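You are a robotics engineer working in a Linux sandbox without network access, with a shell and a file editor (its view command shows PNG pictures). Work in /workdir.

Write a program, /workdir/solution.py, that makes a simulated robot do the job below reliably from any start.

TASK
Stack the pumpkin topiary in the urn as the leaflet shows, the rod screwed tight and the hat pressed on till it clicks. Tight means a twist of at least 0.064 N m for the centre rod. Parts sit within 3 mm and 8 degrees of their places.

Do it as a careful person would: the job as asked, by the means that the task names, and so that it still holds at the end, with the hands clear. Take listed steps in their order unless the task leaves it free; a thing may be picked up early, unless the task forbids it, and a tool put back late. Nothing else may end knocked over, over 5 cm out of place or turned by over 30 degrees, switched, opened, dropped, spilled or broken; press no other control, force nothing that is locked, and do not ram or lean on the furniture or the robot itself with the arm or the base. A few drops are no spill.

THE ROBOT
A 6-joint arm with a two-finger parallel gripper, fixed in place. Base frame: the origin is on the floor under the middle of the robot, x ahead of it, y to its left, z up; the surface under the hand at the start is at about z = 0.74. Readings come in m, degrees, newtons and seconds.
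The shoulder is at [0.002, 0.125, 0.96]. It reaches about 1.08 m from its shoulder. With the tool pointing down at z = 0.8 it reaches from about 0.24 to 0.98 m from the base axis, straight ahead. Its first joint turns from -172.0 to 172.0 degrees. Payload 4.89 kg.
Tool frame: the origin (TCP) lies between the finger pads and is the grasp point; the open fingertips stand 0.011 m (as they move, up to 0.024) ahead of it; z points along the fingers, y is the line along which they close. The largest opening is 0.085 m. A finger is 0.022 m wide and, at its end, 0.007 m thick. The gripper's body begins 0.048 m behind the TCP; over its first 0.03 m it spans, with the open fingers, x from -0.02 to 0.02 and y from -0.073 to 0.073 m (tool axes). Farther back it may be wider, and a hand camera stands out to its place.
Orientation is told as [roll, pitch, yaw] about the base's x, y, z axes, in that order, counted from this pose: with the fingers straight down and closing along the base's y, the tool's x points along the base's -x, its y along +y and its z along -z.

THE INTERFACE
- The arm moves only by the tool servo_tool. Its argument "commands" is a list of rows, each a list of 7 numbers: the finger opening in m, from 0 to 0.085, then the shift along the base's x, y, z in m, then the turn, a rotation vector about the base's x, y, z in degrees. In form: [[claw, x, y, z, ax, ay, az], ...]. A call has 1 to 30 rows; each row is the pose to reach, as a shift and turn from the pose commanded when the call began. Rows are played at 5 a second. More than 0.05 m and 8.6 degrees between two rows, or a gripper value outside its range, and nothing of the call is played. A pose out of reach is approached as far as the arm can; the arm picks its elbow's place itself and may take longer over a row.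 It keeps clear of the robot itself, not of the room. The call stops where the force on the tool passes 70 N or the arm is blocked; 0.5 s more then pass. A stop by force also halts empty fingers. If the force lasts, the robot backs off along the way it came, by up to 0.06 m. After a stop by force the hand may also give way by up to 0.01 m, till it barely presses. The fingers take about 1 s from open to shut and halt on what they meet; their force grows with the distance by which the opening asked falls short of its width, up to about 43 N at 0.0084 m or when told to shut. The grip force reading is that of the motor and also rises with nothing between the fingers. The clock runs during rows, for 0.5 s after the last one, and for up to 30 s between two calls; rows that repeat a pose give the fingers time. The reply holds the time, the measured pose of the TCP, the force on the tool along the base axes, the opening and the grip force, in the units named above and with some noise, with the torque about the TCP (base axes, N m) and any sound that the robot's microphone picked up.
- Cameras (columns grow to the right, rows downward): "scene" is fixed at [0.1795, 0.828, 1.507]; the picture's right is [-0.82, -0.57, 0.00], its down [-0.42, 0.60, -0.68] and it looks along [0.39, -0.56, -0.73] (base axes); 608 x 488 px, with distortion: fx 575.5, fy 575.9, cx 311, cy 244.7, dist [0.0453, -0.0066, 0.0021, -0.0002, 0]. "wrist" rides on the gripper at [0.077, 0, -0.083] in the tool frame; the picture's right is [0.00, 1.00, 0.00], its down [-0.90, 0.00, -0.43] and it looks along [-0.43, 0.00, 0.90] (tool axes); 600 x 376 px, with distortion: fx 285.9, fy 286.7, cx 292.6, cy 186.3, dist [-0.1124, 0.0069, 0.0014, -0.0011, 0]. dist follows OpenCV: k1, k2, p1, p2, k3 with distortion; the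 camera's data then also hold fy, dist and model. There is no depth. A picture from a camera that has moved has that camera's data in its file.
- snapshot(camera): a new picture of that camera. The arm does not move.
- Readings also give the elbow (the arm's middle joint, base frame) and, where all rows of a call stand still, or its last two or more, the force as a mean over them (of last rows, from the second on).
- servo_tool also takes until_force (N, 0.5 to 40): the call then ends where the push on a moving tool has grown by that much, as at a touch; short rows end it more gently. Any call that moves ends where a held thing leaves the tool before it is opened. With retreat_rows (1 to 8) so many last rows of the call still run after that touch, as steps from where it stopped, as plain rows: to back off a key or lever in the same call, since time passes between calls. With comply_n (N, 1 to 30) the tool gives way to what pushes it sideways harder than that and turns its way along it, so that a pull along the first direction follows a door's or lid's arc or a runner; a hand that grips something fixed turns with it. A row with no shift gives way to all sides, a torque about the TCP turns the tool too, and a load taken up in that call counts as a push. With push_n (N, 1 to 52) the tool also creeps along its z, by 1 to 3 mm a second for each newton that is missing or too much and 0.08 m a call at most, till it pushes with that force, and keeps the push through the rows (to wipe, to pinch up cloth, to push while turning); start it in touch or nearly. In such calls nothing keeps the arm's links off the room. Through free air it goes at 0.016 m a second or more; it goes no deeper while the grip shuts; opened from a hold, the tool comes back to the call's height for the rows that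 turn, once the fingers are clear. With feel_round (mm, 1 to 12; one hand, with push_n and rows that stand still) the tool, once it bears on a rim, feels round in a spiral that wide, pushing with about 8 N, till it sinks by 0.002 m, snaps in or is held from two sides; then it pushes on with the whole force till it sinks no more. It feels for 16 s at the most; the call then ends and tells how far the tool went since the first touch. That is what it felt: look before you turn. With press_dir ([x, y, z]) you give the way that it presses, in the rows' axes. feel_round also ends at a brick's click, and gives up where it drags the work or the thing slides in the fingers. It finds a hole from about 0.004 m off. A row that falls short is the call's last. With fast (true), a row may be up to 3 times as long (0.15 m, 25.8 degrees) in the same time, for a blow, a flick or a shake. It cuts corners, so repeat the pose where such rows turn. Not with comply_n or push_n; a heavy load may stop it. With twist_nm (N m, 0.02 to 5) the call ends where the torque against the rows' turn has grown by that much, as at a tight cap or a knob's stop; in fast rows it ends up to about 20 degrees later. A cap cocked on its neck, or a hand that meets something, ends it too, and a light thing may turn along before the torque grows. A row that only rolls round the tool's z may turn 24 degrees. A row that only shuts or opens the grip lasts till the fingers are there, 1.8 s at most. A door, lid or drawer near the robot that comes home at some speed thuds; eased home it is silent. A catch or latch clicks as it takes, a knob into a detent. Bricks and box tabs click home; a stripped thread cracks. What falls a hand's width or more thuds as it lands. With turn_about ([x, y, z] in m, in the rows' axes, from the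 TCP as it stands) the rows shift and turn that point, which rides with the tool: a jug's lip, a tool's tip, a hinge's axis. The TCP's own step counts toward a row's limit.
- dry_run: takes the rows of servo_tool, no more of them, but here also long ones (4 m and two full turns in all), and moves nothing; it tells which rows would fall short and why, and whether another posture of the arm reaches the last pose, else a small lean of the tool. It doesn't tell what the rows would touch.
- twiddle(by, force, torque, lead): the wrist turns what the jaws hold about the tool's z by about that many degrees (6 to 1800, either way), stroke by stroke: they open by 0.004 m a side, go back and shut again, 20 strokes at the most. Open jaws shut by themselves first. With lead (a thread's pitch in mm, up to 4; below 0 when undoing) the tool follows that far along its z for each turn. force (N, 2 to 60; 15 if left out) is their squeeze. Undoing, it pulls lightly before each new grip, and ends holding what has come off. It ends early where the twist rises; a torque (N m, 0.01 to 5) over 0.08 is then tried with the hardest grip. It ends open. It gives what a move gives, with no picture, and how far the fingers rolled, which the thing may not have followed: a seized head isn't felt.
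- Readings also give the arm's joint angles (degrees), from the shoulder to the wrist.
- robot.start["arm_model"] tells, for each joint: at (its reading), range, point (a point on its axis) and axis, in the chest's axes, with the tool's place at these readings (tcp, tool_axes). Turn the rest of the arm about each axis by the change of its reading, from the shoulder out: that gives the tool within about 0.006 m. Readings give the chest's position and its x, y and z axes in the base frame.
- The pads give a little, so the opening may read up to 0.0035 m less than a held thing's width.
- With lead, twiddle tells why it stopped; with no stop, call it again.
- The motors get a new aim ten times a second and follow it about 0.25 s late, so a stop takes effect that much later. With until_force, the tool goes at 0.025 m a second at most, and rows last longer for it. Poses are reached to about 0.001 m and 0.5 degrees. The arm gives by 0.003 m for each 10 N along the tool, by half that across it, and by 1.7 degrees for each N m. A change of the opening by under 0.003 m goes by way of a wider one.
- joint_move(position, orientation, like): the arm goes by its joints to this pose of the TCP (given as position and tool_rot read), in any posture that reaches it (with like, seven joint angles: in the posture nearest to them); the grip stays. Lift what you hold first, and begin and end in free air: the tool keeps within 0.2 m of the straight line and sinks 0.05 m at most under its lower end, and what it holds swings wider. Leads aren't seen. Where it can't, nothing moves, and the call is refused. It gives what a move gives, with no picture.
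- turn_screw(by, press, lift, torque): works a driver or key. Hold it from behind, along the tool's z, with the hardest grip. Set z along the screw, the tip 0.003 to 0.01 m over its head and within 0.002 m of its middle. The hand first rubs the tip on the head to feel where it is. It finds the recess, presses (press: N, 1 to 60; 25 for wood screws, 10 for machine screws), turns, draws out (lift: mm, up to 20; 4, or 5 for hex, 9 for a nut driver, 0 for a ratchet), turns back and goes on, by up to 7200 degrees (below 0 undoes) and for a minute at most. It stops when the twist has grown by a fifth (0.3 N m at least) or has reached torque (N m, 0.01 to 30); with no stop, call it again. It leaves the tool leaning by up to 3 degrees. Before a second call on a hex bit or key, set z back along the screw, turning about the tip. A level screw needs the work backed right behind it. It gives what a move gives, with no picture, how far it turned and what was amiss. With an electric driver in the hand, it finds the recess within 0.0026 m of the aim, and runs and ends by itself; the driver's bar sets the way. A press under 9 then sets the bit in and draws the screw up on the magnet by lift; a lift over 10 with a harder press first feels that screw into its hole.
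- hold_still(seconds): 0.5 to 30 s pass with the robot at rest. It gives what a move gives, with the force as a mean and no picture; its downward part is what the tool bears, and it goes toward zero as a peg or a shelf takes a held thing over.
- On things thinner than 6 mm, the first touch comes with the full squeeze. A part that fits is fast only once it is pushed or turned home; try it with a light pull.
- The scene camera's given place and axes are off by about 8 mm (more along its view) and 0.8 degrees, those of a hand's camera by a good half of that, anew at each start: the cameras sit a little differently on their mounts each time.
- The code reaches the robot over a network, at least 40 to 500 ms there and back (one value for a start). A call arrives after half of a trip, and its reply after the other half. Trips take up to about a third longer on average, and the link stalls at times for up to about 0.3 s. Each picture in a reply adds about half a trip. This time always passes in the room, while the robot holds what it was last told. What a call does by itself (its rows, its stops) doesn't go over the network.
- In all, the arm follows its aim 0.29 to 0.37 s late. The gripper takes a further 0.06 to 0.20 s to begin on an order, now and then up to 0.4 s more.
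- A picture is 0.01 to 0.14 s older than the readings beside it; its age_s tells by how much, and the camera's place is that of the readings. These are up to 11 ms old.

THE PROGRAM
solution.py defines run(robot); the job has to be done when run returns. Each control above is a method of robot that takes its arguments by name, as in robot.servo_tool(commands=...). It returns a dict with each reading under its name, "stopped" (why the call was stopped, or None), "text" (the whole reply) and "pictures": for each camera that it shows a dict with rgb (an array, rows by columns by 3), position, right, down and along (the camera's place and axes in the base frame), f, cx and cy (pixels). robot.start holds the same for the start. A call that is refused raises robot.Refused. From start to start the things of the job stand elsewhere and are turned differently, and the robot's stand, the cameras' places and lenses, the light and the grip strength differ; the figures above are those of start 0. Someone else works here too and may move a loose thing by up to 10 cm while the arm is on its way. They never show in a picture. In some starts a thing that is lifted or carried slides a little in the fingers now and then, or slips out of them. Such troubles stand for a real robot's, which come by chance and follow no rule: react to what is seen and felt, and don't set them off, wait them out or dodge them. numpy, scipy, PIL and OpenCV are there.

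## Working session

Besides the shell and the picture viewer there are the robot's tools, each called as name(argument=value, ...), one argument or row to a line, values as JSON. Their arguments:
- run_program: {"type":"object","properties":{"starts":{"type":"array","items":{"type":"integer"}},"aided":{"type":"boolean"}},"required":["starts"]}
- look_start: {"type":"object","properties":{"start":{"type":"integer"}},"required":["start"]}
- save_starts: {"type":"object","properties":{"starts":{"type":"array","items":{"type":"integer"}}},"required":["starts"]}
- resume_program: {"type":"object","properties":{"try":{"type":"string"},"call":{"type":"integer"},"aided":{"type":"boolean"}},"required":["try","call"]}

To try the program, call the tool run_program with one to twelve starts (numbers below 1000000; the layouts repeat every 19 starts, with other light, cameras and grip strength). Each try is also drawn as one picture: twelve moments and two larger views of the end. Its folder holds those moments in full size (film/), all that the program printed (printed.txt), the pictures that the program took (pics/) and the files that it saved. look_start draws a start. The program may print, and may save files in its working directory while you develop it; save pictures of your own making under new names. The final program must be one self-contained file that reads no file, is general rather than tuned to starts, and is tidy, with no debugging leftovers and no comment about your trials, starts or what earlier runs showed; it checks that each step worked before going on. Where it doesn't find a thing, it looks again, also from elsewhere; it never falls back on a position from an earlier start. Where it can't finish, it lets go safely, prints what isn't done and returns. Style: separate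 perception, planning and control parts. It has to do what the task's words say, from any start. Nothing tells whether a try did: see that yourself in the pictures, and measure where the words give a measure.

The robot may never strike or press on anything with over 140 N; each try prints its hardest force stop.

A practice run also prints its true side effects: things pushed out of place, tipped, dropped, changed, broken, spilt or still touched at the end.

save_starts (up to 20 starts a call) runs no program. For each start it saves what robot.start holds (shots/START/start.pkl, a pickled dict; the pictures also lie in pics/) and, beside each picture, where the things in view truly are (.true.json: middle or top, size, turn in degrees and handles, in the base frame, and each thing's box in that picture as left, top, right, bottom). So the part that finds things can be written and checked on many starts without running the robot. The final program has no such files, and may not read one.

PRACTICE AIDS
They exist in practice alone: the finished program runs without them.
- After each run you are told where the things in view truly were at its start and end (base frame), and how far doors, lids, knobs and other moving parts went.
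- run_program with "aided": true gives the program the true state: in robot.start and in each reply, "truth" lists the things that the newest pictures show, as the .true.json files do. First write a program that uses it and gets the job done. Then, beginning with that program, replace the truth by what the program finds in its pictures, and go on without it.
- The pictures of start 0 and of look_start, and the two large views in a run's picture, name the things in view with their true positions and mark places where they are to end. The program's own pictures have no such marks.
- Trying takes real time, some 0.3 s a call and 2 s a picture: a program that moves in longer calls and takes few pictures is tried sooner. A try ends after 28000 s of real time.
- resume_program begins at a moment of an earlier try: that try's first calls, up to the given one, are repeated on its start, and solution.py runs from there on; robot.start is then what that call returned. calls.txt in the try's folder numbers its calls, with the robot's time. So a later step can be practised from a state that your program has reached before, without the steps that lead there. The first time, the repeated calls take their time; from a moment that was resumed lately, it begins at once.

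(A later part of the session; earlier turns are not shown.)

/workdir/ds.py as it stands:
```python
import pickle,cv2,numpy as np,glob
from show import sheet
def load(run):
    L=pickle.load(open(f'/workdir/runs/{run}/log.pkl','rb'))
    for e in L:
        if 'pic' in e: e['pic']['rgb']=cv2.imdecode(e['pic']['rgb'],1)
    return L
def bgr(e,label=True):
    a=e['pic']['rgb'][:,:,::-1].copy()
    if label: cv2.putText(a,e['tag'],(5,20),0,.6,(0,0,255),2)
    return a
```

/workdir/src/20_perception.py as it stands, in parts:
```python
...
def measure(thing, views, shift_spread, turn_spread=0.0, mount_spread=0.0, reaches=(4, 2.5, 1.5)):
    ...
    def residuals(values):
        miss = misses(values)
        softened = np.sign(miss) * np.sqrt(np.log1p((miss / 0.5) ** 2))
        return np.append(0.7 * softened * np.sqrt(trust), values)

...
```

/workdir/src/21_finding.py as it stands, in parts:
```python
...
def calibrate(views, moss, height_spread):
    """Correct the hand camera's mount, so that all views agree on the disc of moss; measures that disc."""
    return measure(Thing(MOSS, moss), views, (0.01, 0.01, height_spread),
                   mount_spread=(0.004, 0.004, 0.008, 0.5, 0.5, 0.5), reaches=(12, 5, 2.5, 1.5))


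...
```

```bash
cd /workdir; cat exp5.py; cat dev_aided.py; cat lab.py; cat tmp/t5.py
```

```text
def run(robot):
    robot=Spy(robot)
    try: job(robot)
    except Trouble as e: print('TROUBLE',e); builtins.print(e)
    finally: robot.save()
def job(robot):
    model=ArmModel(robot.start); hand=Hand(robot,model); sc=Scene(); pl=Planner(model,sc,hand); seen={}
    def absorb(truth):
        for t in truth:
            c=np.array(t['centre'])
            if t['name'].startswith('leaf ') and (c[2]>.76 or seen.get('holding')): continue
            if 'urn' in t['name']:
                if sc.moss is not None and apart(c,sc.moss)>.002: print('MOVED urn',sc.moss,c)
                sc.moss=at_height(c,.81); seen['urn']=t
            elif 'leaflet' in t['name']:
                if sc.leaflet is None: print(t)
                sc.leaflet=(at_height(c,.74)-heading(t['yaw']+90)*t['size'][1]/2,t['yaw']+90)
            elif 'tray' in t['name']: seen[t['name']]=(c,t['yaw']); sc.trays=[v for k,v in seen.items() if 'tray' in k]
            elif 'shirt' in t['name']: seen[t['name']]=(c[0],c[1],.085,.83); sc.heaps=[v for k,v in seen.items() if 'shirt' in k]
            for k,kind in KINDS.items():
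                if t['name'].startswith(k):
                    c[2]=np.mean(t['foot_top_z']) if kind is not HAT else c[2]
                    same=[p for p in sc.loose+sc.mounted if p.kind is kind]
                    if kind is COLLAR and len(same)<2 and all(apart(p.centre,c)>.03 for p in same) or not same: sc.loose.append(Part(kind,c,t['yaw']))
                    else:
                        p=min(same,key=lambda p:np.linalg.norm(p.centre-c))
                        if any(p is q for q in sc.loose) and p is not seen.get('held') and c[2]<.83:
                            if apart(p.centre,c)>.003: print('MOVED',kind.name,p.centre,c)
                            p.centre=c; p.yaw=t['yaw']
    def snap(tag,cam='wrist',kind=None):
        robot.tag=tag; robot.snapshot(camera=cam); absorb(robot.truth)
        for t in robot.truth:
            if kind and any(t['name'].startswith(k) and v is kind for k,v in KINDS.items()) and np.linalg.norm(t['centre']-hand.pose.point)<.12:
                print(tag,t['name'],t['centre'],'tilt',t['tilt'],'in tool',(hand.pose.to_tool(np.array(t['centre']))*1000).round(1),'yaw',round(wrap(t['yaw']-hand.pose.yaw,45),1))
    def go(goal,held=None): hand.follow(pl.path(goal,hand.opening,held))
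    def look(tag,target,dist,pref,lean=CAMERA_PITCH,aside=(0,0),held=None):
        opts=[([p],abs(y-pref)/100+(d-dist)*20+(ln-lean)/8,p) for d in (dist,dist+.04,dist+.08) for ln in (lean,lean+15,lean+30) for y in pl.yaws(target,15,pref) for p in [pl.viewpoint(target,d,y,ln,aside)]]
        p=pl.best(opts,hand.opening,held,enough=.03,least=.012)
        if p is None: print('no view',tag); return
        go(p,held); snap(tag)
    absorb(robot.start['truth'])
    hand.opening=FULL_OPEN
    n=model.natural_yaw(sc.moss); t=heading(azimuth(sc.moss)+90)
    for k in (-1,0,1):
        c=at_height(sc.moss,.74)+t*.2*k-heading(azimuth(sc.moss))*.03
        opts=[([p],j+abs(y)/60,p) for j in range(6) for y in (0,-25,25,50,-50) for cc in [c-t*.04*k*j] for p in [pl.within_reach(pl.viewpoint(cc,.44,model.natural_yaw(cc)-25*k+y,15))] if p]
        go(pl.best(opts,.085)); snap('survey')
    snap('survey','scene')
    for dy,ln,d,a in ((0,27,.22,(0,0)),(90,0,.2,(.4,-.1)),(140,35,.2,(-.4,-.2)),(-70,0,.2,(-.4,-.1)),(-140,35,.2,(.4,-.2))):
        look('calib',sc.moss,d,n+dy,ln,a)
    def pick(kind,leans):
        seen['holding']=0
        for attempt in range(3):
            part=min([p for p in sc.loose if p.kind is kind],key=lambda p:apart(p.centre,sc.moss))
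            g=pl.grasp(part,hand.pose.yaw,leans)
            if g is None: raise Trouble('no grasp '+kind.name)
            hand.opening=FULL_OPEN
            c=part.centre.copy()
            if kind is ROD:
                look('side '+kind.name,part.centre,.22,g.yaw,0); look('side '+kind.name,part.centre,.22,g.yaw+90,0)
            else: look('top '+kind.name,part.centre,.19,g.yaw)
            g=pl.grasp(part,hand.pose.yaw,leans)
            hand.opening=approach_opening(kind)
            c=part.centre.copy()
            go(g.raised(.05)); snap('pre '+kind.name)
            if apart(c,part.centre)<.002: break
        print('GRASP',kind.name,g)
        hand.follow([g.raised(.008)]); hand.settle_at(g.raised(.008))
        if hand.feel_toward(g,5,.004): print('TOUCHED')
        hand.settle_at(g)
        snap('at '+kind.name,kind=kind)
        hand.set_opening(0); seen['held']=part; seen['holding']=1; sc.loose=[p for p in sc.loose if p is not part]; 
        held=Part(kind,hand.pose.to_tool(part.centre),0,UP@hand.pose.axes); sc.mounted.append(part); part.centre=np.array([0,0,0.]); 
        hand.follow([hand.pose.raised(.05)]); hand.opening=0
        snap('lifted '+kind.name,kind=kind)
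        return part,held,g
    def place_pose(held,g,foot,final):
        opts=[]
        for y in pl.yaws(sc.moss,45,seen['urn']['yaw']):
            p=Pose(foot,y,g.lean).with_tool_point_at(held.foot,foot)
            opts.append(([p.raised(.02),p,p.raised(final-foot[2])],abs(y-g.yaw)/200,p))
        return pl.best(opts,held.kind.grip,leave_out=sc.mounted,enough=.03)
    def carry(goal,held):
        try: hand.follow(pl.path(goal,held.kind.grip,held))
        except Trouble:
            print(hand.reading['text']); hand.rest(2); snap('lost',kind=held.kind); snap('lost','scene'); raise
        if hand.width<held.kind.grip-.006: snap('lost',kind=held.kind); snap('lost','scene'); raise Trouble('lost '+held.kind.name)
    part,held,g=pick(ROD,(0,)); sc.peg=at_height(g.point,.74)
    p=Pose(sc.moss,model.natural_yaw(sc.moss),0).with_tool_point_at(held.foot,sc.moss+UP*.012)
    carry(p.raised(.025),held); snap('over stud',kind=ROD); snap('over stud','scene')
    hand.follow([p.raised(.003)]); hand.settle_at(p.raised(.003),held.foot); snap('near stud',kind=ROD)
    hand.feel_toward(p.raised(-.009),6,.002); snap('on stud',kind=ROD)
    print('ROD FOOT',hand.pose.to_base(held.foot))
    z=hand.pose.point[2]
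    for k in range(10):
        r=hand.twiddle(360,.1)
        if r['stopped']: break
        z-=.001; hand.play([replace(p,point=at_height(p.point,z))]*2)
    snap('tight',kind=ROD)
    part.centre=sc.moss+UP*.068; hand.opening=.04; hand.follow([hand.pose.raised(.06)])
    seat=.81; rod=part
    for kind in STACK+(HAT,):
        part,held,g=pick(kind,(0,14,27,35,42) if kind is HAT or seat>.89 else (27,35,42))
        top=at_height(sc.moss,.946); p=place_pose(held,g,top,seat)
        carry(p.raised(.03),held); snap('over rod '+kind.name,kind=kind)
        for t in robot.truth:
            if any(t['name'].startswith(k) and v is kind for k,v in KINDS.items()) and t['centre'][2]>.95:
                c=hand.pose.to_tool(np.array(t['centre']))
                if np.linalg.norm(c-held.centre)>.002: print('SLID',kind.name,(c-held.centre).round(4),t['tilt']); held.centre=c
        top=at_height(sc.moss,.946); p=p.with_tool_point_at(held.foot,top)
        hand.follow([p.raised(.004)]); hand.settle_at(p.raised(.004),held.foot); snap('near rod '+kind.name,kind=kind)
        for k in range(5):
            hand.feel_toward(p.raised(seat-.946-.004),5,.005)
            if hand.pose.to_base(held.foot)[2]<seat+.003 or 'heard' in hand.reading: break
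            print('EARLY',hand.pose.to_base(held.foot)); snap('early',kind=kind); f=hand.rest(1); f[2]=0
            d=unit(f)*(.0004+np.linalg.norm(f)*.00015)*(np.linalg.norm(f)>.6)
            now=hand.pose.shifted(d); hand.play([now]*3); p=replace(p,point=at_height(now.point,p.point[2]))
        print('FOOT',kind.name,hand.pose.to_base(held.foot),'seat',seat)
        if kind is HAT:
            snap('hat on',kind=kind)
            for f in (8,14,20,30):
                if 'heard' in hand.reading: break
                hand.feel_toward(p.raised(seat-.946-.012),f,.001); print('FOOT',hand.pose.to_base(held.foot)); snap('hat press',kind=kind)
                if 'click' in hand.reading['text']: print(hand.reading['text']); break
        hand.set_opening(approach_opening(kind)); hand.follow([replace(hand.pose,point=at_height(hand.pose.point,1.02))])
        snap('placed '+kind.name,kind=kind)
        part.centre=at_height(sc.moss,seat+kind.height/2); seat+=kind.height
    hand.opening=FULL_OPEN
    look('final',at_height(sc.moss,.9),.22,hand.pose.yaw,0); snap('final','scene')

import pickle,builtins,traceback
_LOG=[]
def print(*a):
    _LOG.append(' '.join(str(x) for x in a))
KINDS={'large':LARGE,'medium':MEDIUM,'small':SMALL,'leaf ':COLLAR,'centre':ROD,'witch':HAT}
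SKIP=('time_s','position','tool_rot','force','wrist_torque','grip_width','finger_force','joint angles','elbow','chest position','chest axes',"joints allow a turn about the tool's z of",'mean force','text','stopped','truth','pictures')
class Spy:
    def __init__(s,robot): s.r=robot; s.start=robot.start; s.Refused=robot.Refused; s.log=[]; s.last=robot.start; s.tag='start'; s.keep(robot.start)
    def keep(s,r):
        for c,p in r.get('pictures',{}).items():
            p=dict(p); p['rgb']=cv2.imencode('.png',p['rgb'])[1]
            s.log.append(dict(tag=s.tag,cam=c,pic=p,truth=r.get('truth'),reading={k:v for k,v in s.last.items() if k not in('pictures','truth','text')}))
    def __getattr__(s,n):
        def f(**kw):
            r=getattr(s.r,n)(**kw)
            if n=='snapshot': s.keep(r); s.truth=r.get('truth')
            elif n!='dry_run':
                s.last=r
                print('   .',n[:5],r['time_s'],r['position'],r['tool_rot'],'F',r.get('mean force',r['force']),'T',r['wrist_torque'],'g',r['grip_width'],r['finger_force'],(r['stopped'] or '')[:70],{k:v for k,v in r.items() if k not in SKIP and not k.startswith('stopped')} or '')
            return r
        return f
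    def save(s): pickle.dump(s.log,open('log.pkl','wb')); open('log.txt','w').write('\n'.join(_LOG)+'\n')
exec(open('/workdir/src/10_common.py').read())
exec(open('/workdir/src/20_perception.py').read())
import os,sys,time
if os.path.exists('/workdir/src/21_finding.py'): exec(open('/workdir/src/21_finding.py').read())
from ds import *
RUNS=['008_start0']+[f'009_start{k}' for k in range(1,7)]+[f'012_start{k}' for k in (7,8,9,10,20,21)]
KINDS={'large':LARGE,'medium':MEDIUM,'small':SMALL,'leaf ':COLLAR,'centre':ROD,'witch':HAT}
def kind_of(t): return next((v for k,v in KINDS.items() if t['name'].startswith(k)),None)
def truth_part(t):
    c=np.array(t['centre'],float); k=kind_of(t)
    if not t['tilt']: c[2]=(np.mean(t['foot_top_z']) if t['foot_top_z'][0]>.75 else t['foot_top_z'][0]+k.height/2)
    return Thing(k,c,rotation(UP*t['yaw']))
def shot(k):
    s=pickle.load(open(f'/workdir/shots/{k}/start.pkl','rb'))
    import json
    T=json.load(open(glob.glob(f'/workdir/shots/{k}/**/*scene*.true.json',recursive=True)[0]))
    return s,(T if isinstance(T,list) else T['things'])
MOUNTS=pickle.load(open('/workdir/tmp/mounts.pkl','rb'))
def pose_of(e):
    r=e['reading']; return Pose(np.array(r['position']),r['tool_rot'][2],r['tool_rot'][1],r['tool_rot'][0])
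def view_of(e,mount=np.zeros(6)):
    if e['cam']!='wrist': return View(e['pic'])
    return View(e['pic'],mount,[pose_of(e).to_base(h) for h in finger_hulls(e['reading']['grip_width'])])
def tile(v,thing,size=260,zoom=.72):
    own,_=lines_of(thing,v); px=v.project(thing.to_base(own)); c=(px.max(0)+px.min(0))/2; sc=size/2/(np.ptp(px,axis=0).max()*zoom)
    a=v.rgb[...,::-1].copy(); a[...,2]+=50*(1-v.clear)
    im=cv2.warpAffine(a.clip(0,255).astype(np.uint8),np.array([[sc,0,size/2-sc*c[0]],[0,sc,size/2-sc*c[1]]]),(size,size),flags=cv2.INTER_CUBIC)
    for q in (px-c)*sc+size/2: cv2.circle(im,tuple(q.round().astype(int).tolist()),1,(255,255,0),-1)
    return im
def put(im,s,y=14): cv2.putText(im,s,(3,y),0,.45,(0,255,255),1); return im
np.set_printoptions(precision=4,suppress=True,linewidth=170)
exec(open('lab.py').read())
for run in RUNS[int(sys.argv[1])::2]:
    L=load(run); T=[t for e in L[:11] for t in e['truth']]; t0=time.time(); u=[t for t in T if 'urn' in t['name']][0]
    S=view_of(L[0]); V=[view_of(e) for e in L if e['tag']=='survey' and e['cam']=='wrist']
    sc=Scene(); m=find_moss([S],S.aim(.81)); m=find_moss(V,m.centre,.15); sc.moss=calibrate(V,m.centre,.001).thing.centre
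    C=[view_of(e,V[0].mount) for e in L if e['tag']=='calib']
    r=calibrate(V+C,sc.moss,.01); sc.moss=r.thing.centre; sc.table=sc.moss[2]-.07; mt=V[0].mount
    out=f"{run[9:]} moss {((sc.moss-at_height(u['centre'],.81))*1e3).round(1)} s{r.support:.2f} dmount {((mt-MOUNTS[run][:6])*[1e3,1e3,1e3,1,1,1]).round(2)} yaw {wrap(measure_urn_yaw(sc,C)-u['yaw'],90):.1f}"
    update_furnishings(sc,V+C,S); seen=update_parts(sc,V+C,sc.moss,.45)
    out+=' parts '+' '.join('%s%.1f'%(p.kind.name[0],min(apart(p.centre,t['centre']) for t in T if kind_of(t) is p.kind)*1e3) for p in seen)+' t%.0f\n   '%(time.time()-t0)
    MOUNTS[run][:6]=mt; k=0
    for e in L:
        if e['cam']=='wrist' and (e['tag'].startswith('placed') or e['tag'] in('tight',)):
            v=view_of(e,mt); c=measure_moss(v,sc.moss)
            if c is not None: sc.moss=c
            pl=sc.place(k); r=measure_mounted(pl,v); k+=1
            out+=' | %s %s dz%.1f s%.2f'%(pl.kind.name[0],'-' if c is None else '%.1f'%(apart(c,u['centre'])*1e3),(r.thing.centre-pl.centre)[2]*1e3,r.support)
    print(out,flush=True)
    pickle.dump(MOUNTS[run],open(f'tmp/m_{run}.pkl','wb'))
```

```bash
cd /workdir; ls runs; cat ds.py; cat show.py
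```

```text
002_start0
003_start0
004_start0
005_start0
006_start0
007_start0
008_start0
009_start1
009_start2
009_start3
009_start4
009_start5
009_start6
010_start1
011_start1
012_start10
012_start20
012_start21
012_start7
012_start8
012_start9
import pickle,cv2,numpy as np,glob
from show import sheet
def load(run):
    L=pickle.load(open(f'/workdir/runs/{run}/log.pkl','rb'))
    for e in L:
        if 'pic' in e: e['pic']['rgb']=cv2.imdecode(e['pic']['rgb'],1)
    return L
def bgr(e,label=True):
    a=e['pic']['rgb'][:,:,::-1].copy()
    if label: cv2.putText(a,e['tag'],(5,20),0,.6,(0,0,255),2)
    return a
import sys,pickle,cv2,numpy as np
def sheet(ims,out,cols=3,scale=1):
    h=max(i.shape[0] for i in ims);w=max(i.shape[1] for i in ims)
    ims=[np.pad(i,((0,h-i.shape[0]),(0,w-i.shape[1]),(0,0))) for i in ims]
    while len(ims)%cols: ims.append(ims[0]*0)
    S=np.vstack([np.hstack(ims[k:k+cols]) for k in range(0,len(ims),cols)])
    if scale!=1: S=cv2.resize(S,None,fx=scale,fy=scale,interpolation=cv2.INTER_CUBIC if scale>1 else cv2.INTER_AREA)
    cv2.imwrite(out,S)
if __name__=='__main__':
    L=pickle.load(open(sys.argv[1]+'/log.pkl','rb'))
    ims=[]
    for n,r in L:
        for c,p in r['pictures'].items():
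            if len(sys.argv)>2 and c!=sys.argv[2]: continue
            a=p['rgb'][:,:,::-1].copy(); cv2.putText(a,n,(5,20),0,.6,(0,0,255),2); ims.append(a)
    sheet(ims,'tmp/sheet.png')
```

```bash
cd /workdir; ls runs/012_start7 runs/012_start9; sed -n 1,400p runs/012_start7/log.txt | cut -c1-230 | sed -n 20,95p
```

```text
runs/012_start7:
calls.txt
film
film.png
log.pkl
log.txt
pics
printed.txt
solution.py

runs/012_start9:
calls.txt
film
film.png
log.pkl
log.txt
pics
printed.txt
solution.py
   . servo 48.4 [0.6349, 0.5645, 0.8597] [0.0, 0.1, -33.7] F [0.3, 0.5, -0.2] T [0.02, 0.0, 0.02] g 0.0347 0.1  
   . servo 49.6 [0.6355, 0.565, 0.8597] [0.4, -0.3, -34.2] F [-0.2, 0.3, 0.6] T [0.01, -0.03, 0.0] g 0.0347 0.1  
   . servo 50.8 [0.6347, 0.5655, 0.8605] [-0.4, -0.3, -33.7] F [0.0, -1.2, -0.3] T [0.02, -0.02, -0.02] g 0.0347 0.0  
at centre rod centre rod [0.635, 0.565, 0.814] tilt 0 in tool [-0.3  0.1 46.5] yaw -11.3
   . servo 53.0 [0.6346, 0.5656, 0.8601] [-0.3, -0.3, -33.7] F [0.08, -0.15, 0.26] T [0.01, -0.02, 0.0] g 0.0123 34.1  
   . servo 54.4 [0.6344, 0.5671, 0.9085] [-0.4, -0.3, -33.7] F [-0.3, 0.4, 0.1] T [0.01, 0.03, -0.04] g 0.0123 34.1  
lifted centre rod centre rod [0.635, 0.566, 0.862] tilt 0 in tool [-0.9 -0.3 46.5] yaw -11.3
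   . servo 57.4 [0.687, 0.4118, 0.9631] [-0.2, 0.2, 19.9] F [-0.1, -0.1, -0.3] T [-0.01, 0.01, 0.01] g 0.0123 33.9  
over stud centre rod [0.687, 0.412, 0.917] tilt 0 in tool [-0.2  0.3 46.1] yaw -10.9
   . servo 59.0 [0.6874, 0.415, 0.9386] [0.4, 0.1, 20.4] F [-0.2, 0.4, 0.3] T [0.03, 0.0, -0.01] g 0.0123 33.8  
   . servo 60.2 [0.6874, 0.4157, 0.9395] [-0.1, 0.2, 19.9] F [-0.1, 0.3, -0.4] T [0.02, 0.01, 0.01] g 0.0123 33.9  
   . servo 61.4 [0.6866, 0.4148, 0.9393] [-0.2, -0.3, 19.9] F [0.0, -1.6, -0.6] T [0.03, -0.02, -0.02] g 0.0123 34.3  
near stud centre rod [0.687, 0.415, 0.893] tilt 0 in tool [-0.2  0.2 46.3] yaw -10.9
   . servo 63.7 [0.687, 0.4145, 0.9302] [0.0, -0.1, 19.9] F [-0.7, 0.0, -0.1] T [-0.01, -0.01, -0.01] g 0.0123 33.8 stopped in row 7: the force on the tool changed by as much as was aske 
on stud centre rod [0.687, 0.415, 0.884] tilt 0 in tool [-0.1  0.5 46.2] yaw -10.9
ROD FOOT [0.68714244 0.4148921  0.81609848]
   . twidd 92.2 [0.6873, 0.4146, 0.9297] [0.2, -0.2, 20.2] F [-0.03, -0.18, -0.18] T [-0.01, -0.02, -0.01] g 0.0183 0.0  {'fingers rolled': 360.0, 'strokes': 4}
   . servo 93.4 [0.6872, 0.4148, 0.9287] [0.2, -0.2, 19.7] F [0.5, -0.1, 0.3] T [-0.01, 0.0, -0.03] g 0.0183 0.1  
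   . twidd 122.6 [0.6867, 0.4145, 0.9286] [0.3, 0.3, 19.7] F [-0.14, -0.12, -0.07] T [0.04, -0.02, -0.03] g 0.0183 0.1  {'fingers rolled': 360.0, 'strokes': 4}
   . servo 123.8 [0.6876, 0.4147, 0.9286] [0.2, -0.2, 20.2] F [0.1, -0.7, -1.0] T [0.03, -0.03, 0.0] g 0.0183 0.1  
   . twidd 152.7 [0.6871, 0.4147, 0.9282] [0.2, -0.2, 19.8] F [-0.17, -0.03, -0.08] T [-0.04, -0.01, -0.04] g 0.0183 0.1  {'fingers rolled': 360.0, 'strokes': 4}
   . servo 153.9 [0.687, 0.4145, 0.9271] [0.2, -0.2, 19.8] F [-0.1, -1.0, -0.2] T [-0.04, -0.02, -0.02] g 0.0183 0.1  
   . twidd 182.8 [0.6873, 0.4144, 0.9263] [0.1, -0.6, 19.6] F [-0.06, -0.17, -0.03] T [-0.01, 0.02, -0.01] g 0.0183 0.1  {'fingers rolled': 360.0, 'strokes': 4}
   . servo 184.0 [0.6864, 0.4142, 0.9261] [0.2, -0.2, 20.1] F [-0.1, -0.4, -0.5] T [0.02, -0.02, 0.02] g 0.0183 0.1  
   . twidd 212.9 [0.6871, 0.4142, 0.925] [0.1, 0.4, 20.4] F [-0.21, 0.13, 0.07] T [-0.05, -0.04, 0.0] g 0.0183 0.1  {'fingers rolled': 360.0, 'strokes': 4}
   . servo 214.1 [0.6869, 0.4155, 0.925] [0.1, 0.4, 19.9] F [0.0, 0.6, -0.6] T [-0.02, -0.01, -0.01] g 0.0189 0.0  
   . twidd 249.8 [0.6874, 0.4147, 0.9244] [0.1, 0.4, 24.4] F [0.04, 0.03, 0.11] T [0.02, -0.01, 0.0] g 0.0189 0.0 the twist at the wrist rose to the torque asked for {'fingers rolled': 331.0, 'strokes': 5}
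tight centre rod [0.687, 0.415, 0.878] tilt 0 in tool [-0.1  0.4 46.4] yaw -13.4
   . servo 251.5 [0.6882, 0.4138, 0.9852] [0.1, 0.3, 24.4] F [-0.8, 0.1, -0.4] T [0.0, 0.0, -0.02] g 0.0405 0.1  
   . servo 256.5 [0.6872, 0.2623, 0.8451] [0.1, 25.5, 77.2] F [-0.1, -0.6, 0.9] T [0.0, 0.03, 0.0] g 0.0848 0.1  
   . servo 258.6 [0.6784, 0.2328, 0.824] [0.0, 27.0, 77.1] F [0.4, 0.1, 1.5] T [0.01, -0.01, -0.03] g 0.0718 0.1  
GRASP orange pumpkin Pose(point=array([0.68004281, 0.23251689, 0.77409808]), yaw=np.float64(77.0), lean=27, roll=0.0)
   . servo 260.2 [0.6803, 0.2308, 0.7831] [-0.1, 27.0, 77.1] F [0.1, 0.7, -0.5] T [-0.02, 0.02, 0.02] g 0.0718 0.0  
   . servo 261.4 [0.6803, 0.232, 0.7821] [-0.1, 27.0, 76.6] F [0.2, -0.2, 0.2] T [0.0, -0.03, 0.04] g 0.0718 0.1  
   . servo 262.6 [0.6793, 0.233, 0.7822] [-0.1, 27.0, 77.1] F [0.2, -0.3, -0.4] T [0.02, 0.01, 0.01] g 0.0718 0.1  
   . servo 263.7 [0.6803, 0.2331, 0.7822] [-0.1, 27.0, 77.1] F [1.1, -0.2, -0.4] T [0.0, 0.0, 0.0] g 0.0718 0.1  
   . servo 265.1 [0.6802, 0.2322, 0.7748] [0.5, 27.2, 76.9] F [1.2, 0.5, -0.4] T [0.02, -0.02, 0.0] g 0.0718 0.1  
   . servo 266.3 [0.679, 0.2331, 0.7738] [-0.1, 27.0, 77.1] F [0.9, 0.4, 0.5] T [0.03, 0.0, -0.04] g 0.0718 0.1  
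   . servo 267.5 [0.6803, 0.2322, 0.7749] [-0.1, 27.0, 77.1] F [0.0, 0.1, -0.5] T [-0.03, -0.04, 0.02] g 0.0718 0.1  
   . servo 268.7 [0.6805, 0.2322, 0.7734] [-0.1, 27.0, 76.6] F [-0.9, -1.0, 0.9] T [-0.01, -0.03, -0.01] g 0.0718 0.0  
at orange pumpkin large bored pumpkin [0.679, 0.228, 0.765] tilt 3 in tool [0.1 0.5 9.5] yaw 0.4
   . servo 270.9 [0.6805, 0.2323, 0.7738] [0.0, 27.0, 76.6] F [0.03, 0.27, -0.09] T [0.01, 0.02, -0.01] g 0.0573 33.7  
   . servo 272.3 [0.6816, 0.2307, 0.8238] [0.0, 27.0, 76.6] F [-0.3, 0.4, -0.7] T [0.02, -0.01, 0.02] g 0.0573 33.3  
lifted orange pumpkin large bored pumpkin [0.681, 0.226, 0.815] tilt 4 in tool [ 0.2 -0.5 10. ] yaw 0.4
   . servo 276.5 [0.685, 0.4227, 1.0026] [0.0, 26.8, 101.1] F [0.04, 0.64, -0.1] T [-0.03, -0.01, 0.0] g 0.0573 33.1  
over rod orange pumpkin large bored pumpkin [0.686, 0.418, 0.994] tilt 4 in tool [ 0.4 -0.1  9.8] yaw -0.1
   . servo 278.0 [0.6867, 0.4181, 0.9793] [-0.1, 26.8, 101.0] F [0.5, 0.5, -0.8] T [0.01, -0.04, 0.01] g 0.0573 33.8  
   . servo 279.2 [0.6862, 0.4194, 0.9796] [-0.1, 27.3, 101.0] F [0.2, 0.1, 0.5] T [0.01, 0.04, 0.02] g 0.0573 33.5  
   . servo 280.4 [0.6873, 0.4194, 0.9786] [-0.1, 27.3, 101.0] F [0.0, -0.2, -0.7] T [0.01, 0.0, 0.01] g 0.0573 33.8  
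   . servo 281.6 [0.6863, 0.4203, 0.9787] [0.5, 26.8, 101.3] F [0.6, 0.4, -0.3] T [-0.02, 0.0, 0.0] g 0.0573 33.6  
near rod orange pumpkin large bored pumpkin [0.687, 0.416, 0.97] tilt 4 in tool [-0.   0.1  9.7] yaw -0.3
   . servo 283.3 [0.6862, 0.4195, 0.9702] [0.6, 26.8, 101.3] F [-1.4, -0.3, 1.7] T [-0.03, 0.01, -0.02] g 0.0573 33.3 stopped in row 4: the force on the tool changed by as much as was aske 
EARLY [0.6863292  0.41501117 0.94139004]
early large bored pumpkin [0.687, 0.415, 0.961] tilt 3 in tool [-0.1 -0.  10.3] yaw -0.3
   . hold_ 285.3 [0.6866, 0.4195, 0.9705] [0.6, 26.8, 101.3] F [-2.34, -0.62, 0.58] T [-0.03, 0.06, -0.02] g 0.0573 33.6  
   . servo 286.7 [0.6855, 0.4196, 0.9706] [0.5, 26.8, 101.3] F [0.03, -0.29, -0.34] T [0.0, 0.0, 0.01] g 0.0573 33.9  
   . servo 289.0 [0.686, 0.4191, 0.9414] [0.3, 26.8, 101.2] F [-0.6, -0.4, -2.1] T [-0.04, 0.02, 0.02] g 0.0573 33.1 stopped in row 8: the force on the tool changed by as much as was aske 
EARLY [0.68626402 0.41463756 0.91258686]
early large bored pumpkin [0.687, 0.415, 0.933] tilt 4 in tool [-0.  -0.2  9.4] yaw -0.2
   . hold_ 290.9 [0.686, 0.419, 0.9421] [0.2, 26.8, 101.1] F [-0.13, -0.6, -1.71] T [0.0, 0.07, -0.01] g 0.0573 33.5  
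   . servo 292.3 [0.686, 0.419, 0.9422] [0.2, 26.9, 101.1] F [-0.35, -0.44, -0.45] T [-0.02, 0.05, -0.03] g 0.0573 33.6  
   . servo 293.6 [0.686, 0.4188, 0.9401] [0.4, 26.8, 101.2] F [1.3, 0.5, -2.2] T [-0.02, 0.11, 0.01] g 0.0573 33.1 stopped in row 3: the force on the tool changed by as much as was aske 
EARLY [0.68621647 0.41432865 0.91128785]
early large bored pumpkin [0.687, 0.414, 0.931] tilt 4 in tool [ 0.3 -0.1 10.3] yaw -0.2
   . hold_ 295.5 [0.6858, 0.4188, 0.9404] [0.3, 26.8, 101.2] F [0.4, 0.2, -2.14] T [-0.02, 0.08, -0.02] g 0.0573 33.6  
   . servo 296.9 [0.6858, 0.4188, 0.9406] [0.3, 26.8, 101.2] F [0.29, 0.02, -1.35] T [0.03, 0.12, 0.01] g 0.0573 33.1  
   . servo 298.1 [0.6861, 0.4188, 0.9388] [0.4, 26.8, 101.2] F [0.3, 0.6, -3.2] T [-0.03, 0.14, 0.01] g 0.0573 33.0 stopped in row 3: the force on the tool changed by as much as was aske 
EARLY [0.68631647 0.41432865 0.90998785]
early large bored pumpkin [0.687, 0.414, 0.93] tilt 4 in tool [ 0.4 -0.  10.1] yaw -0.2
   . hold_ 300.0 [0.686, 0.4189, 0.9397] [0.3, 26.8, 101.2] F [0.66, 0.74, -2.65] T [-0.02, 0.08, 0.02] g 0.0573 33.1  
   . servo 301.4 [0.686, 0.419, 0.9399] [0.3, 26.8, 101.2] F [0.42, 0.52, -1.59] T [0.03, 0.06, 0.0] g 0.0573 33.1  
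   . servo 302.7 [0.6863, 0.4187, 0.9378] [0.4, 26.8, 101.2] F [1.2, 2.0, -4.2] T [-0.05, 0.14, 0.02] g 0.0573 33.3 stopped in row 3: the force on the tool changed by as much as was aske 
EARLY [0.68651647 0.41422865 0.90898785]
early large bored pumpkin [0.687, 0.414, 0.929] tilt 4 in tool [ 0.3  0.2 10. ] yaw -0.2
   . hold_ 304.6 [0.6859, 0.4183, 0.9385] [0.4, 26.7, 101.2] F [0.3, 2.1, -2.96] T [0.02, 0.17, 0.0] g 0.0573 33.8  
   . servo 306.0 [0.6866, 0.4191, 0.9388] [0.5, 26.9, 101.3] F [-2.86, -0.78, -2.6] T [-0.03, 0.2, -0.01] g 0.0573 33.3  
```

View /workdir/start0/pics/000_scene.png

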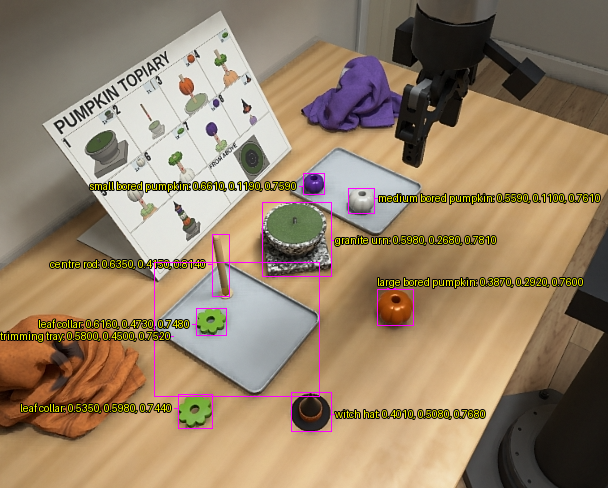

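```bash
cd /workdir; for r in 009_start3 009_start6 012_start8 012_start10; do grep -A7 "near rod witch" runs/$r/log.txt | cut -c1-220; echo; done; tail -12 runs/012_start9/log.txt | cut -c1-260; grep -h -B6 -A2 MOVED runs/009_start5/log.txt runs/012_start20/log.txt | cut -c1-170
```

```text
near rod witch hat witch hat [0.307, -0.552, 0.978] tilt 0 in tool [-0.8 -0.   0.5] yaw 11.9
   . servo 503.2 [0.3086, -0.5517, 0.963] [0.1, 0.0, -163.9] F [2.0, 0.1, -0.1] g 0.0308 42.0 stopped in row 5: the force on the tool changed by as much as was aske {'heard': 'snap'}
FOOT witch hat [ 0.30817678 -0.55189714  0.93440084] seat 0.9330000000000002
hat on witch hat [0.308, -0.552, 0.962] tilt 0 in tool [-0.7  0.1  1. ] yaw 11.9
   . servo 505.7 [0.3071, -0.5516, 0.9637] [0.1, 0.0, -163.9] F [0.19, -0.01, -0.28] g 0.0538 0.0  
   . servo 507.3 [0.3085, -0.5512, 1.0205] [0.1, 0.0, -163.9] F [-0.1, -0.4, -0.6] g 0.0535 0.1  
placed witch hat witch hat [0.308, -0.552, 0.962] tilt 0 in tool [-0.7  0.5 58.5] yaw 11.9
   . servo 509.2 [0.3249, -0.5473, 1.0162] [0.1, 0.0, -163.9] F [0.0, 0.7, 0.8] g 0.0851 0.0  

near rod witch hat witch hat [0.659, 0.243, 0.978] tilt 0 in tool [-0.2 -0.2  1.3] yaw -22.2
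   . servo 451.2 [0.6588, 0.2424, 0.9639] [-0.1, 0.0, 129.8] F [0.9, -0.2, -0.8] g 0.0313 38.0 stopped in row 5: the force on the tool changed by as much as was aske {'heard': 'snap'}
FOOT witch hat [0.65867611 0.2426638  0.93440008] seat 0.9330000000000002
hat on witch hat [0.659, 0.243, 0.962] tilt 0 in tool [-0.3 -0.5  1.9] yaw 22.2
   . servo 453.1 [0.6589, 0.2433, 0.9651] [-0.1, 0.0, 129.8] F [-0.07, -0.06, -0.4] g 0.0544 0.1  
   . servo 454.5 [0.6589, 0.2444, 1.02] [-0.2, 0.0, 129.8] F [0.3, 0.2, -0.5] g 0.0544 0.1  
placed witch hat witch hat [0.659, 0.243, 0.962] tilt 0 in tool [ 1.1  1.  58. ] yaw 22.2
   . servo 455.7 [0.6708, 0.2286, 1.0148] [-0.1, -0.1, 129.8] F [0.2, -0.4, -1.5] g 0.0853 0.1  

near rod witch hat witch hat [0.568, 0.349, 0.978] tilt 0 in tool [ 5.4 -0.2  1.6] yaw -22.1
   . servo 450.9 [0.5653, 0.3543, 0.9631] [0.2, 14.0, 117.1] F [0.1, -1.8, -1.1] T [-0.16, 0.06, 0.01] g 0.0314 37.2 stopped in row 5: the force on the tool changed by as much as was aske {'heard': 'snap'}
FOOT witch hat [0.56792704 0.34921097 0.93449999] seat 0.9330000000000002
hat on witch hat [0.568, 0.349, 0.962] tilt 0 in tool [5.5 0.  2.5] yaw -22.1
   . servo 452.9 [0.5653, 0.354, 0.9641] [0.0, 13.6, 117.0] F [-0.01, -0.24, -0.37] T [0.01, 0.02, 0.01] g 0.0546 0.2  
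   . servo 454.3 [0.5651, 0.3552, 1.0197] [0.0, 14.0, 116.6] F [-0.6, -0.2, 0.4] T [0.04, 0.01, 0.02] g 0.0546 0.0  
placed witch hat witch hat [0.568, 0.349, 0.962] tilt 0 in tool [-7.3  0.2 57.6] yaw -21.6
   . servo 456.2 [0.5763, 0.3337, 1.0157] [0.0, -0.2, 116.7] F [-0.5, -0.3, -0.3] T [-0.03, 0.01, 0.0] g 0.0852 0.1  

near rod witch hat witch hat [0.561, 0.272, 0.978] tilt 0 in tool [0.1 0.4 1.4] yaw 11.4
   . servo 451.7 [0.5606, 0.2726, 0.9637] [-0.1, 0.1, 76.1] F [1.2, 0.0, -3.8] T [0.03, -0.06, -0.02] g 0.0309 22.8 stopped in row 5: the force on the tool changed by as much as was aske {'heard': 'snap'}
FOOT witch hat [0.56063972 0.27223851 0.93460073] seat 0.9330000000000002
hat on witch hat [0.561, 0.272, 0.962] tilt 0 in tool [ 0.5 -0.5  1.7] yaw 10.9
   . servo 454.0 [0.5605, 0.2728, 0.9645] [-0.1, 0.1, 76.1] F [0.06, -0.09, -0.68] T [-0.04, -0.04, -0.03] g 0.0543 0.1  
   . servo 455.3 [0.5606, 0.2726, 1.0195] [-0.1, 0.1, 76.1] F [0.2, -0.1, 0.0] T [0.01, -0.01, 0.01] g 0.0543 0.0  
placed witch hat witch hat [0.561, 0.272, 0.962] tilt 0 in tool [ 0.4 -0.4 57.5] yaw 10.9
   . servo 456.8 [0.5565, 0.2537, 1.0156] [-0.1, 0.0, 76.1] F [-0.2, -0.2, -0.3] T [-0.03, 0.02, 0.02] g 0.0852 0.1  

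wrist_torque: [0.02, -0.02, -0.02]
grip_width: 0.0
finger_force: 17.0
joint angles: [-79.0, 17.5, 0.0, 95.1, 96.2, 69.0, 50.0]
elbow: [0.0922, -0.1211, 1.3667]
joints allow a turn about the tool's z of: [120.0, -220.0]
chest position: [-0.0001, 0.0, 0.9599]
chest axes: [[1.0, 0.0, 0.0001], [0.0, 1.0, 0.0], [-0.0001, 0.0, 1.0]]
heard: thud
stopped in row 7: the held thing left the tool; the commanded pose is now the measured one
   . hold_ 341.0 [0.3761, -0.4707, 0.9683] [0.4, 26.3, -132.0] F [-0.03, -0.09, 0.02] T [0.0, 0.02, -0.02] g 0.0 16.3  
TROUBLE a move was stopped: stopped in row 7: the held thing left the tool; the commanded pose is now the measured one
   . servo 217.4 [0.3512, -0.6089, 0.9248] [0.2, -0.3, -84.2] F [-0.1, 0.7, 0.1] g 0.0185 0.0  
   . twidd 253.4 [0.3518, -0.6076, 0.9238] [0.0, -0.4, -76.9] F [0.1, 0.02, -0.17] g 0.0185 0.0 the twist at the wrist rose to the torque asked for {'fingers rolled': 321
tight centre rod [0.352, -0.608, 0.878] tilt 0 in tool [-0.1  0.1 45.8] yaw -14.1
   . servo 255.3 [0.3517, -0.6055, 0.9827] [0.0, -0.4, -76.9] F [0.6, -0.8, 1.0] g 0.0406 0.1  
   . servo 257.9 [0.3122, -0.469, 0.8425] [-0.2, 25.6, -111.2] F [0.4, 0.2, -0.1] g 0.0853 0.1  
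   . servo 259.9 [0.3268, -0.4393, 0.8198] [0.0, 27.1, -96.0] F [0.1, 0.4, -0.2] g 0.0711 0.0  
MOVED orange pumpkin [ 0.326 -0.435  0.76 ] [ 0.31  -0.347  0.76 ]
   . servo 261.9 [0.3079, -0.3803, 0.8435] [0.0, 25.4, -95.0] F [0.2, 0.5, 0.4] g 0.0853 0.1  
   . servo 263.9 [0.3086, -0.3518, 0.8188] [0.1, 27.1, -95.0] F [-0.6, 0.1, -0.1] g 0.0712 0.0  
--
   . servo 212.8 [0.2486, -0.5539, 0.9247] [-0.4, -0.2, -89.3] F [-0.3, 0.8, -0.8] T [-0.02, 0.0, 0.02] g 0.0189 0.0  
   . twidd 248.4 [0.2489, -0.5533, 0.9243] [0.0, -0.1, -86.8] F [0.1, 0.0, 0.0] T [0.01, -0.01, 0.02] g 0.0189 0.0 the twist at the wrist rose to the torque asked for {'f
tight centre rod [0.249, -0.553, 0.878] tilt 0 in tool [ 0.4  0.1 46.3] yaw 0.8
   . servo 249.9 [0.2487, -0.5543, 0.9841] [0.0, -0.1, -86.8] F [-0.1, -0.6, -0.6] T [0.01, 0.0, 0.0] g 0.0398 0.1  
   . servo 256.1 [0.2137, -0.4739, 1.0804] [0.1, 17.5, -145.7] F [0.3, -0.7, 0.1] T [0.01, 0.02, 0.01] g 0.0848 0.1  
   . servo 259.6 [0.0876, -0.6085, 0.8462] [-0.2, 25.6, -172.2] F [-0.3, -0.9, 0.5] T [0.01, 0.02, -0.02] g 0.085 0.0  
MOVED orange pumpkin [ 0.122 -0.604  0.764] [ 0.054 -0.649  0.764]
   . servo 261.5 [0.0506, -0.6485, 0.823] [0.0, 27.0, -174.1] F [0.2, 0.0, 0.3] T [-0.01, -0.03, 0.0] g 0.072 0.0  
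GRASP orange pumpkin Pose(point=array([ 0.04938969, -0.64948456,  0.77309808]), yaw=np.float64(-174.0), lean=27, roll=0.0)
```

```bash
cd /workdir; python3 - <<'E'
import re
p='src/20_perception.py'; s=open(p).read()
s=s.replace("np.log1p((miss / 0.5) ** 2)","np.log1p((3 * miss / reach) ** 2)")
open(p,'w').write(s)
p='src/21_finding.py'; s=open(p).read()
s=s.replace("reaches=(12, 5, 2.5, 1.5))","reaches=(12, 8, 5, 3, 2, 1.5))")
open(p,'w').write(s)
E
sed -i 's/calibrate(V+C,sc.moss,.01)/calibrate(V+C,sc.moss,.003)/' tmp/t5.py
(python3 tmp/t5.py 0 > tmp/o0.txt 2>&1 &) ; python3 tmp/t5.py 1 > tmp/o1.txt 2>&1; sleep 25; cat tmp/o0.txt tmp/o1.txt | grep moss | cut -c1-200
```

```text
0 moss [ 0.2  1.  -0.3] s0.96 dmount [-0.21 -0.48  0.6   0.12 -0.05 -0.01] yaw 2.6 parts c0.6 o2.8 l1.1 l1.2 w0.3 p0.9 w0.4 t7
2 moss [-0.7  0.2 -0.1] s0.97 dmount [-0.44  0.96  0.47 -0.28 -0.12  0.01] yaw -2.1 parts c0.4 o1.9 l0.2 l0.3 w0.8 p1.2 w0.3 t7
4 moss [ 0.7 -0.1  0.1] s0.97 dmount [-0.23 -0.03  0.35 -0.01 -0.07  0.01] yaw -1.8 parts c0.8 o2.2 l0.7 l0.6 w0.6 p0.3 w0.5 t6
6 moss [-0.6 -0.1  0.1] s0.97 dmount [-0.1  -0.14  0.52  0.02 -0.04  0.03] yaw -2.0 parts c0.9 o2.0 l0.4 l0.6 w0.4 p0.5 w0.5 t6
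8 moss [-0.2  0.5 -0.1] s0.95 dmount [-0.32 -0.31  0.63  0.06 -0.08 -0.03] yaw -1.9 parts c0.9 o1.4 l0.8 l0.9 w0.4 p0.2 w0.3 t6
10 moss [-0.6  0.5 -0.5] s0.95 dmount [-0.52 -0.78  0.66  0.19 -0.12 -0.02] yaw -1.8 parts c0.2 o1.0 l0.3 l0.5 w0.5 p0.6 w0.6 t7
21 moss [-0.2 -0.6 -0.1] s0.94 dmount [-0.29  0.74  0.63 -0.21 -0.06 -0.05] yaw -1.3 parts c0.8 o1.0 l0.5 l0.8 w1.2 p1.6 w0.8 t6
1 moss [ 0.3  0.1 -0.4] s0.97 dmount [-0.39 -0.71  0.63  0.18 -0.1  -0.01] yaw -2.3 parts c0.5 o0.9 l1.0 l0.6 w0.3 p0.5 w1.0 t7
3 moss [-0.3 -0.  -0.4] s0.95 dmount [-0.55 -0.37  0.73  0.09 -0.14 -0.02] yaw -2.2 parts c0.0 o1.1 l0.2 l0.5 w0.7 p1.8 w0.6 t7
5 moss [ 0.5  0.9 -0.2] s0.98 dmount [-0.27 -0.72  0.41  0.19 -0.07  0.02] yaw 3.0 parts c0.8 o1.3 l1.4 l1.0 w0.3 p1.1 w0.7 t6
7 moss [-0.  -0.3 -0.1] s0.93 dmount [ 0.12 -0.67  0.7   0.17  0.03  0.  ] yaw -1.6 parts c0.3 o0.3 l0.4 l0.6 w0.4 p0.2 w0.3 t6
9 moss [-0.  -0.3 -0.3] s0.97 dmount [-0.35  0.71  0.21 -0.21 -0.1   0.  ] yaw -2.4 parts c1.0 o0.9 l1.0 l0.8 w1.8 p1.2 w0.5 t6
20 moss [-0.2  0.3 -0.1] s0.95 dmount [-0.45 -0.62  0.74  0.14 -0.11 -0.01] yaw 2.8 parts c0.3 o1.4 l0.1 l0.2 w0.5 p0.9 w0.5 t7
```

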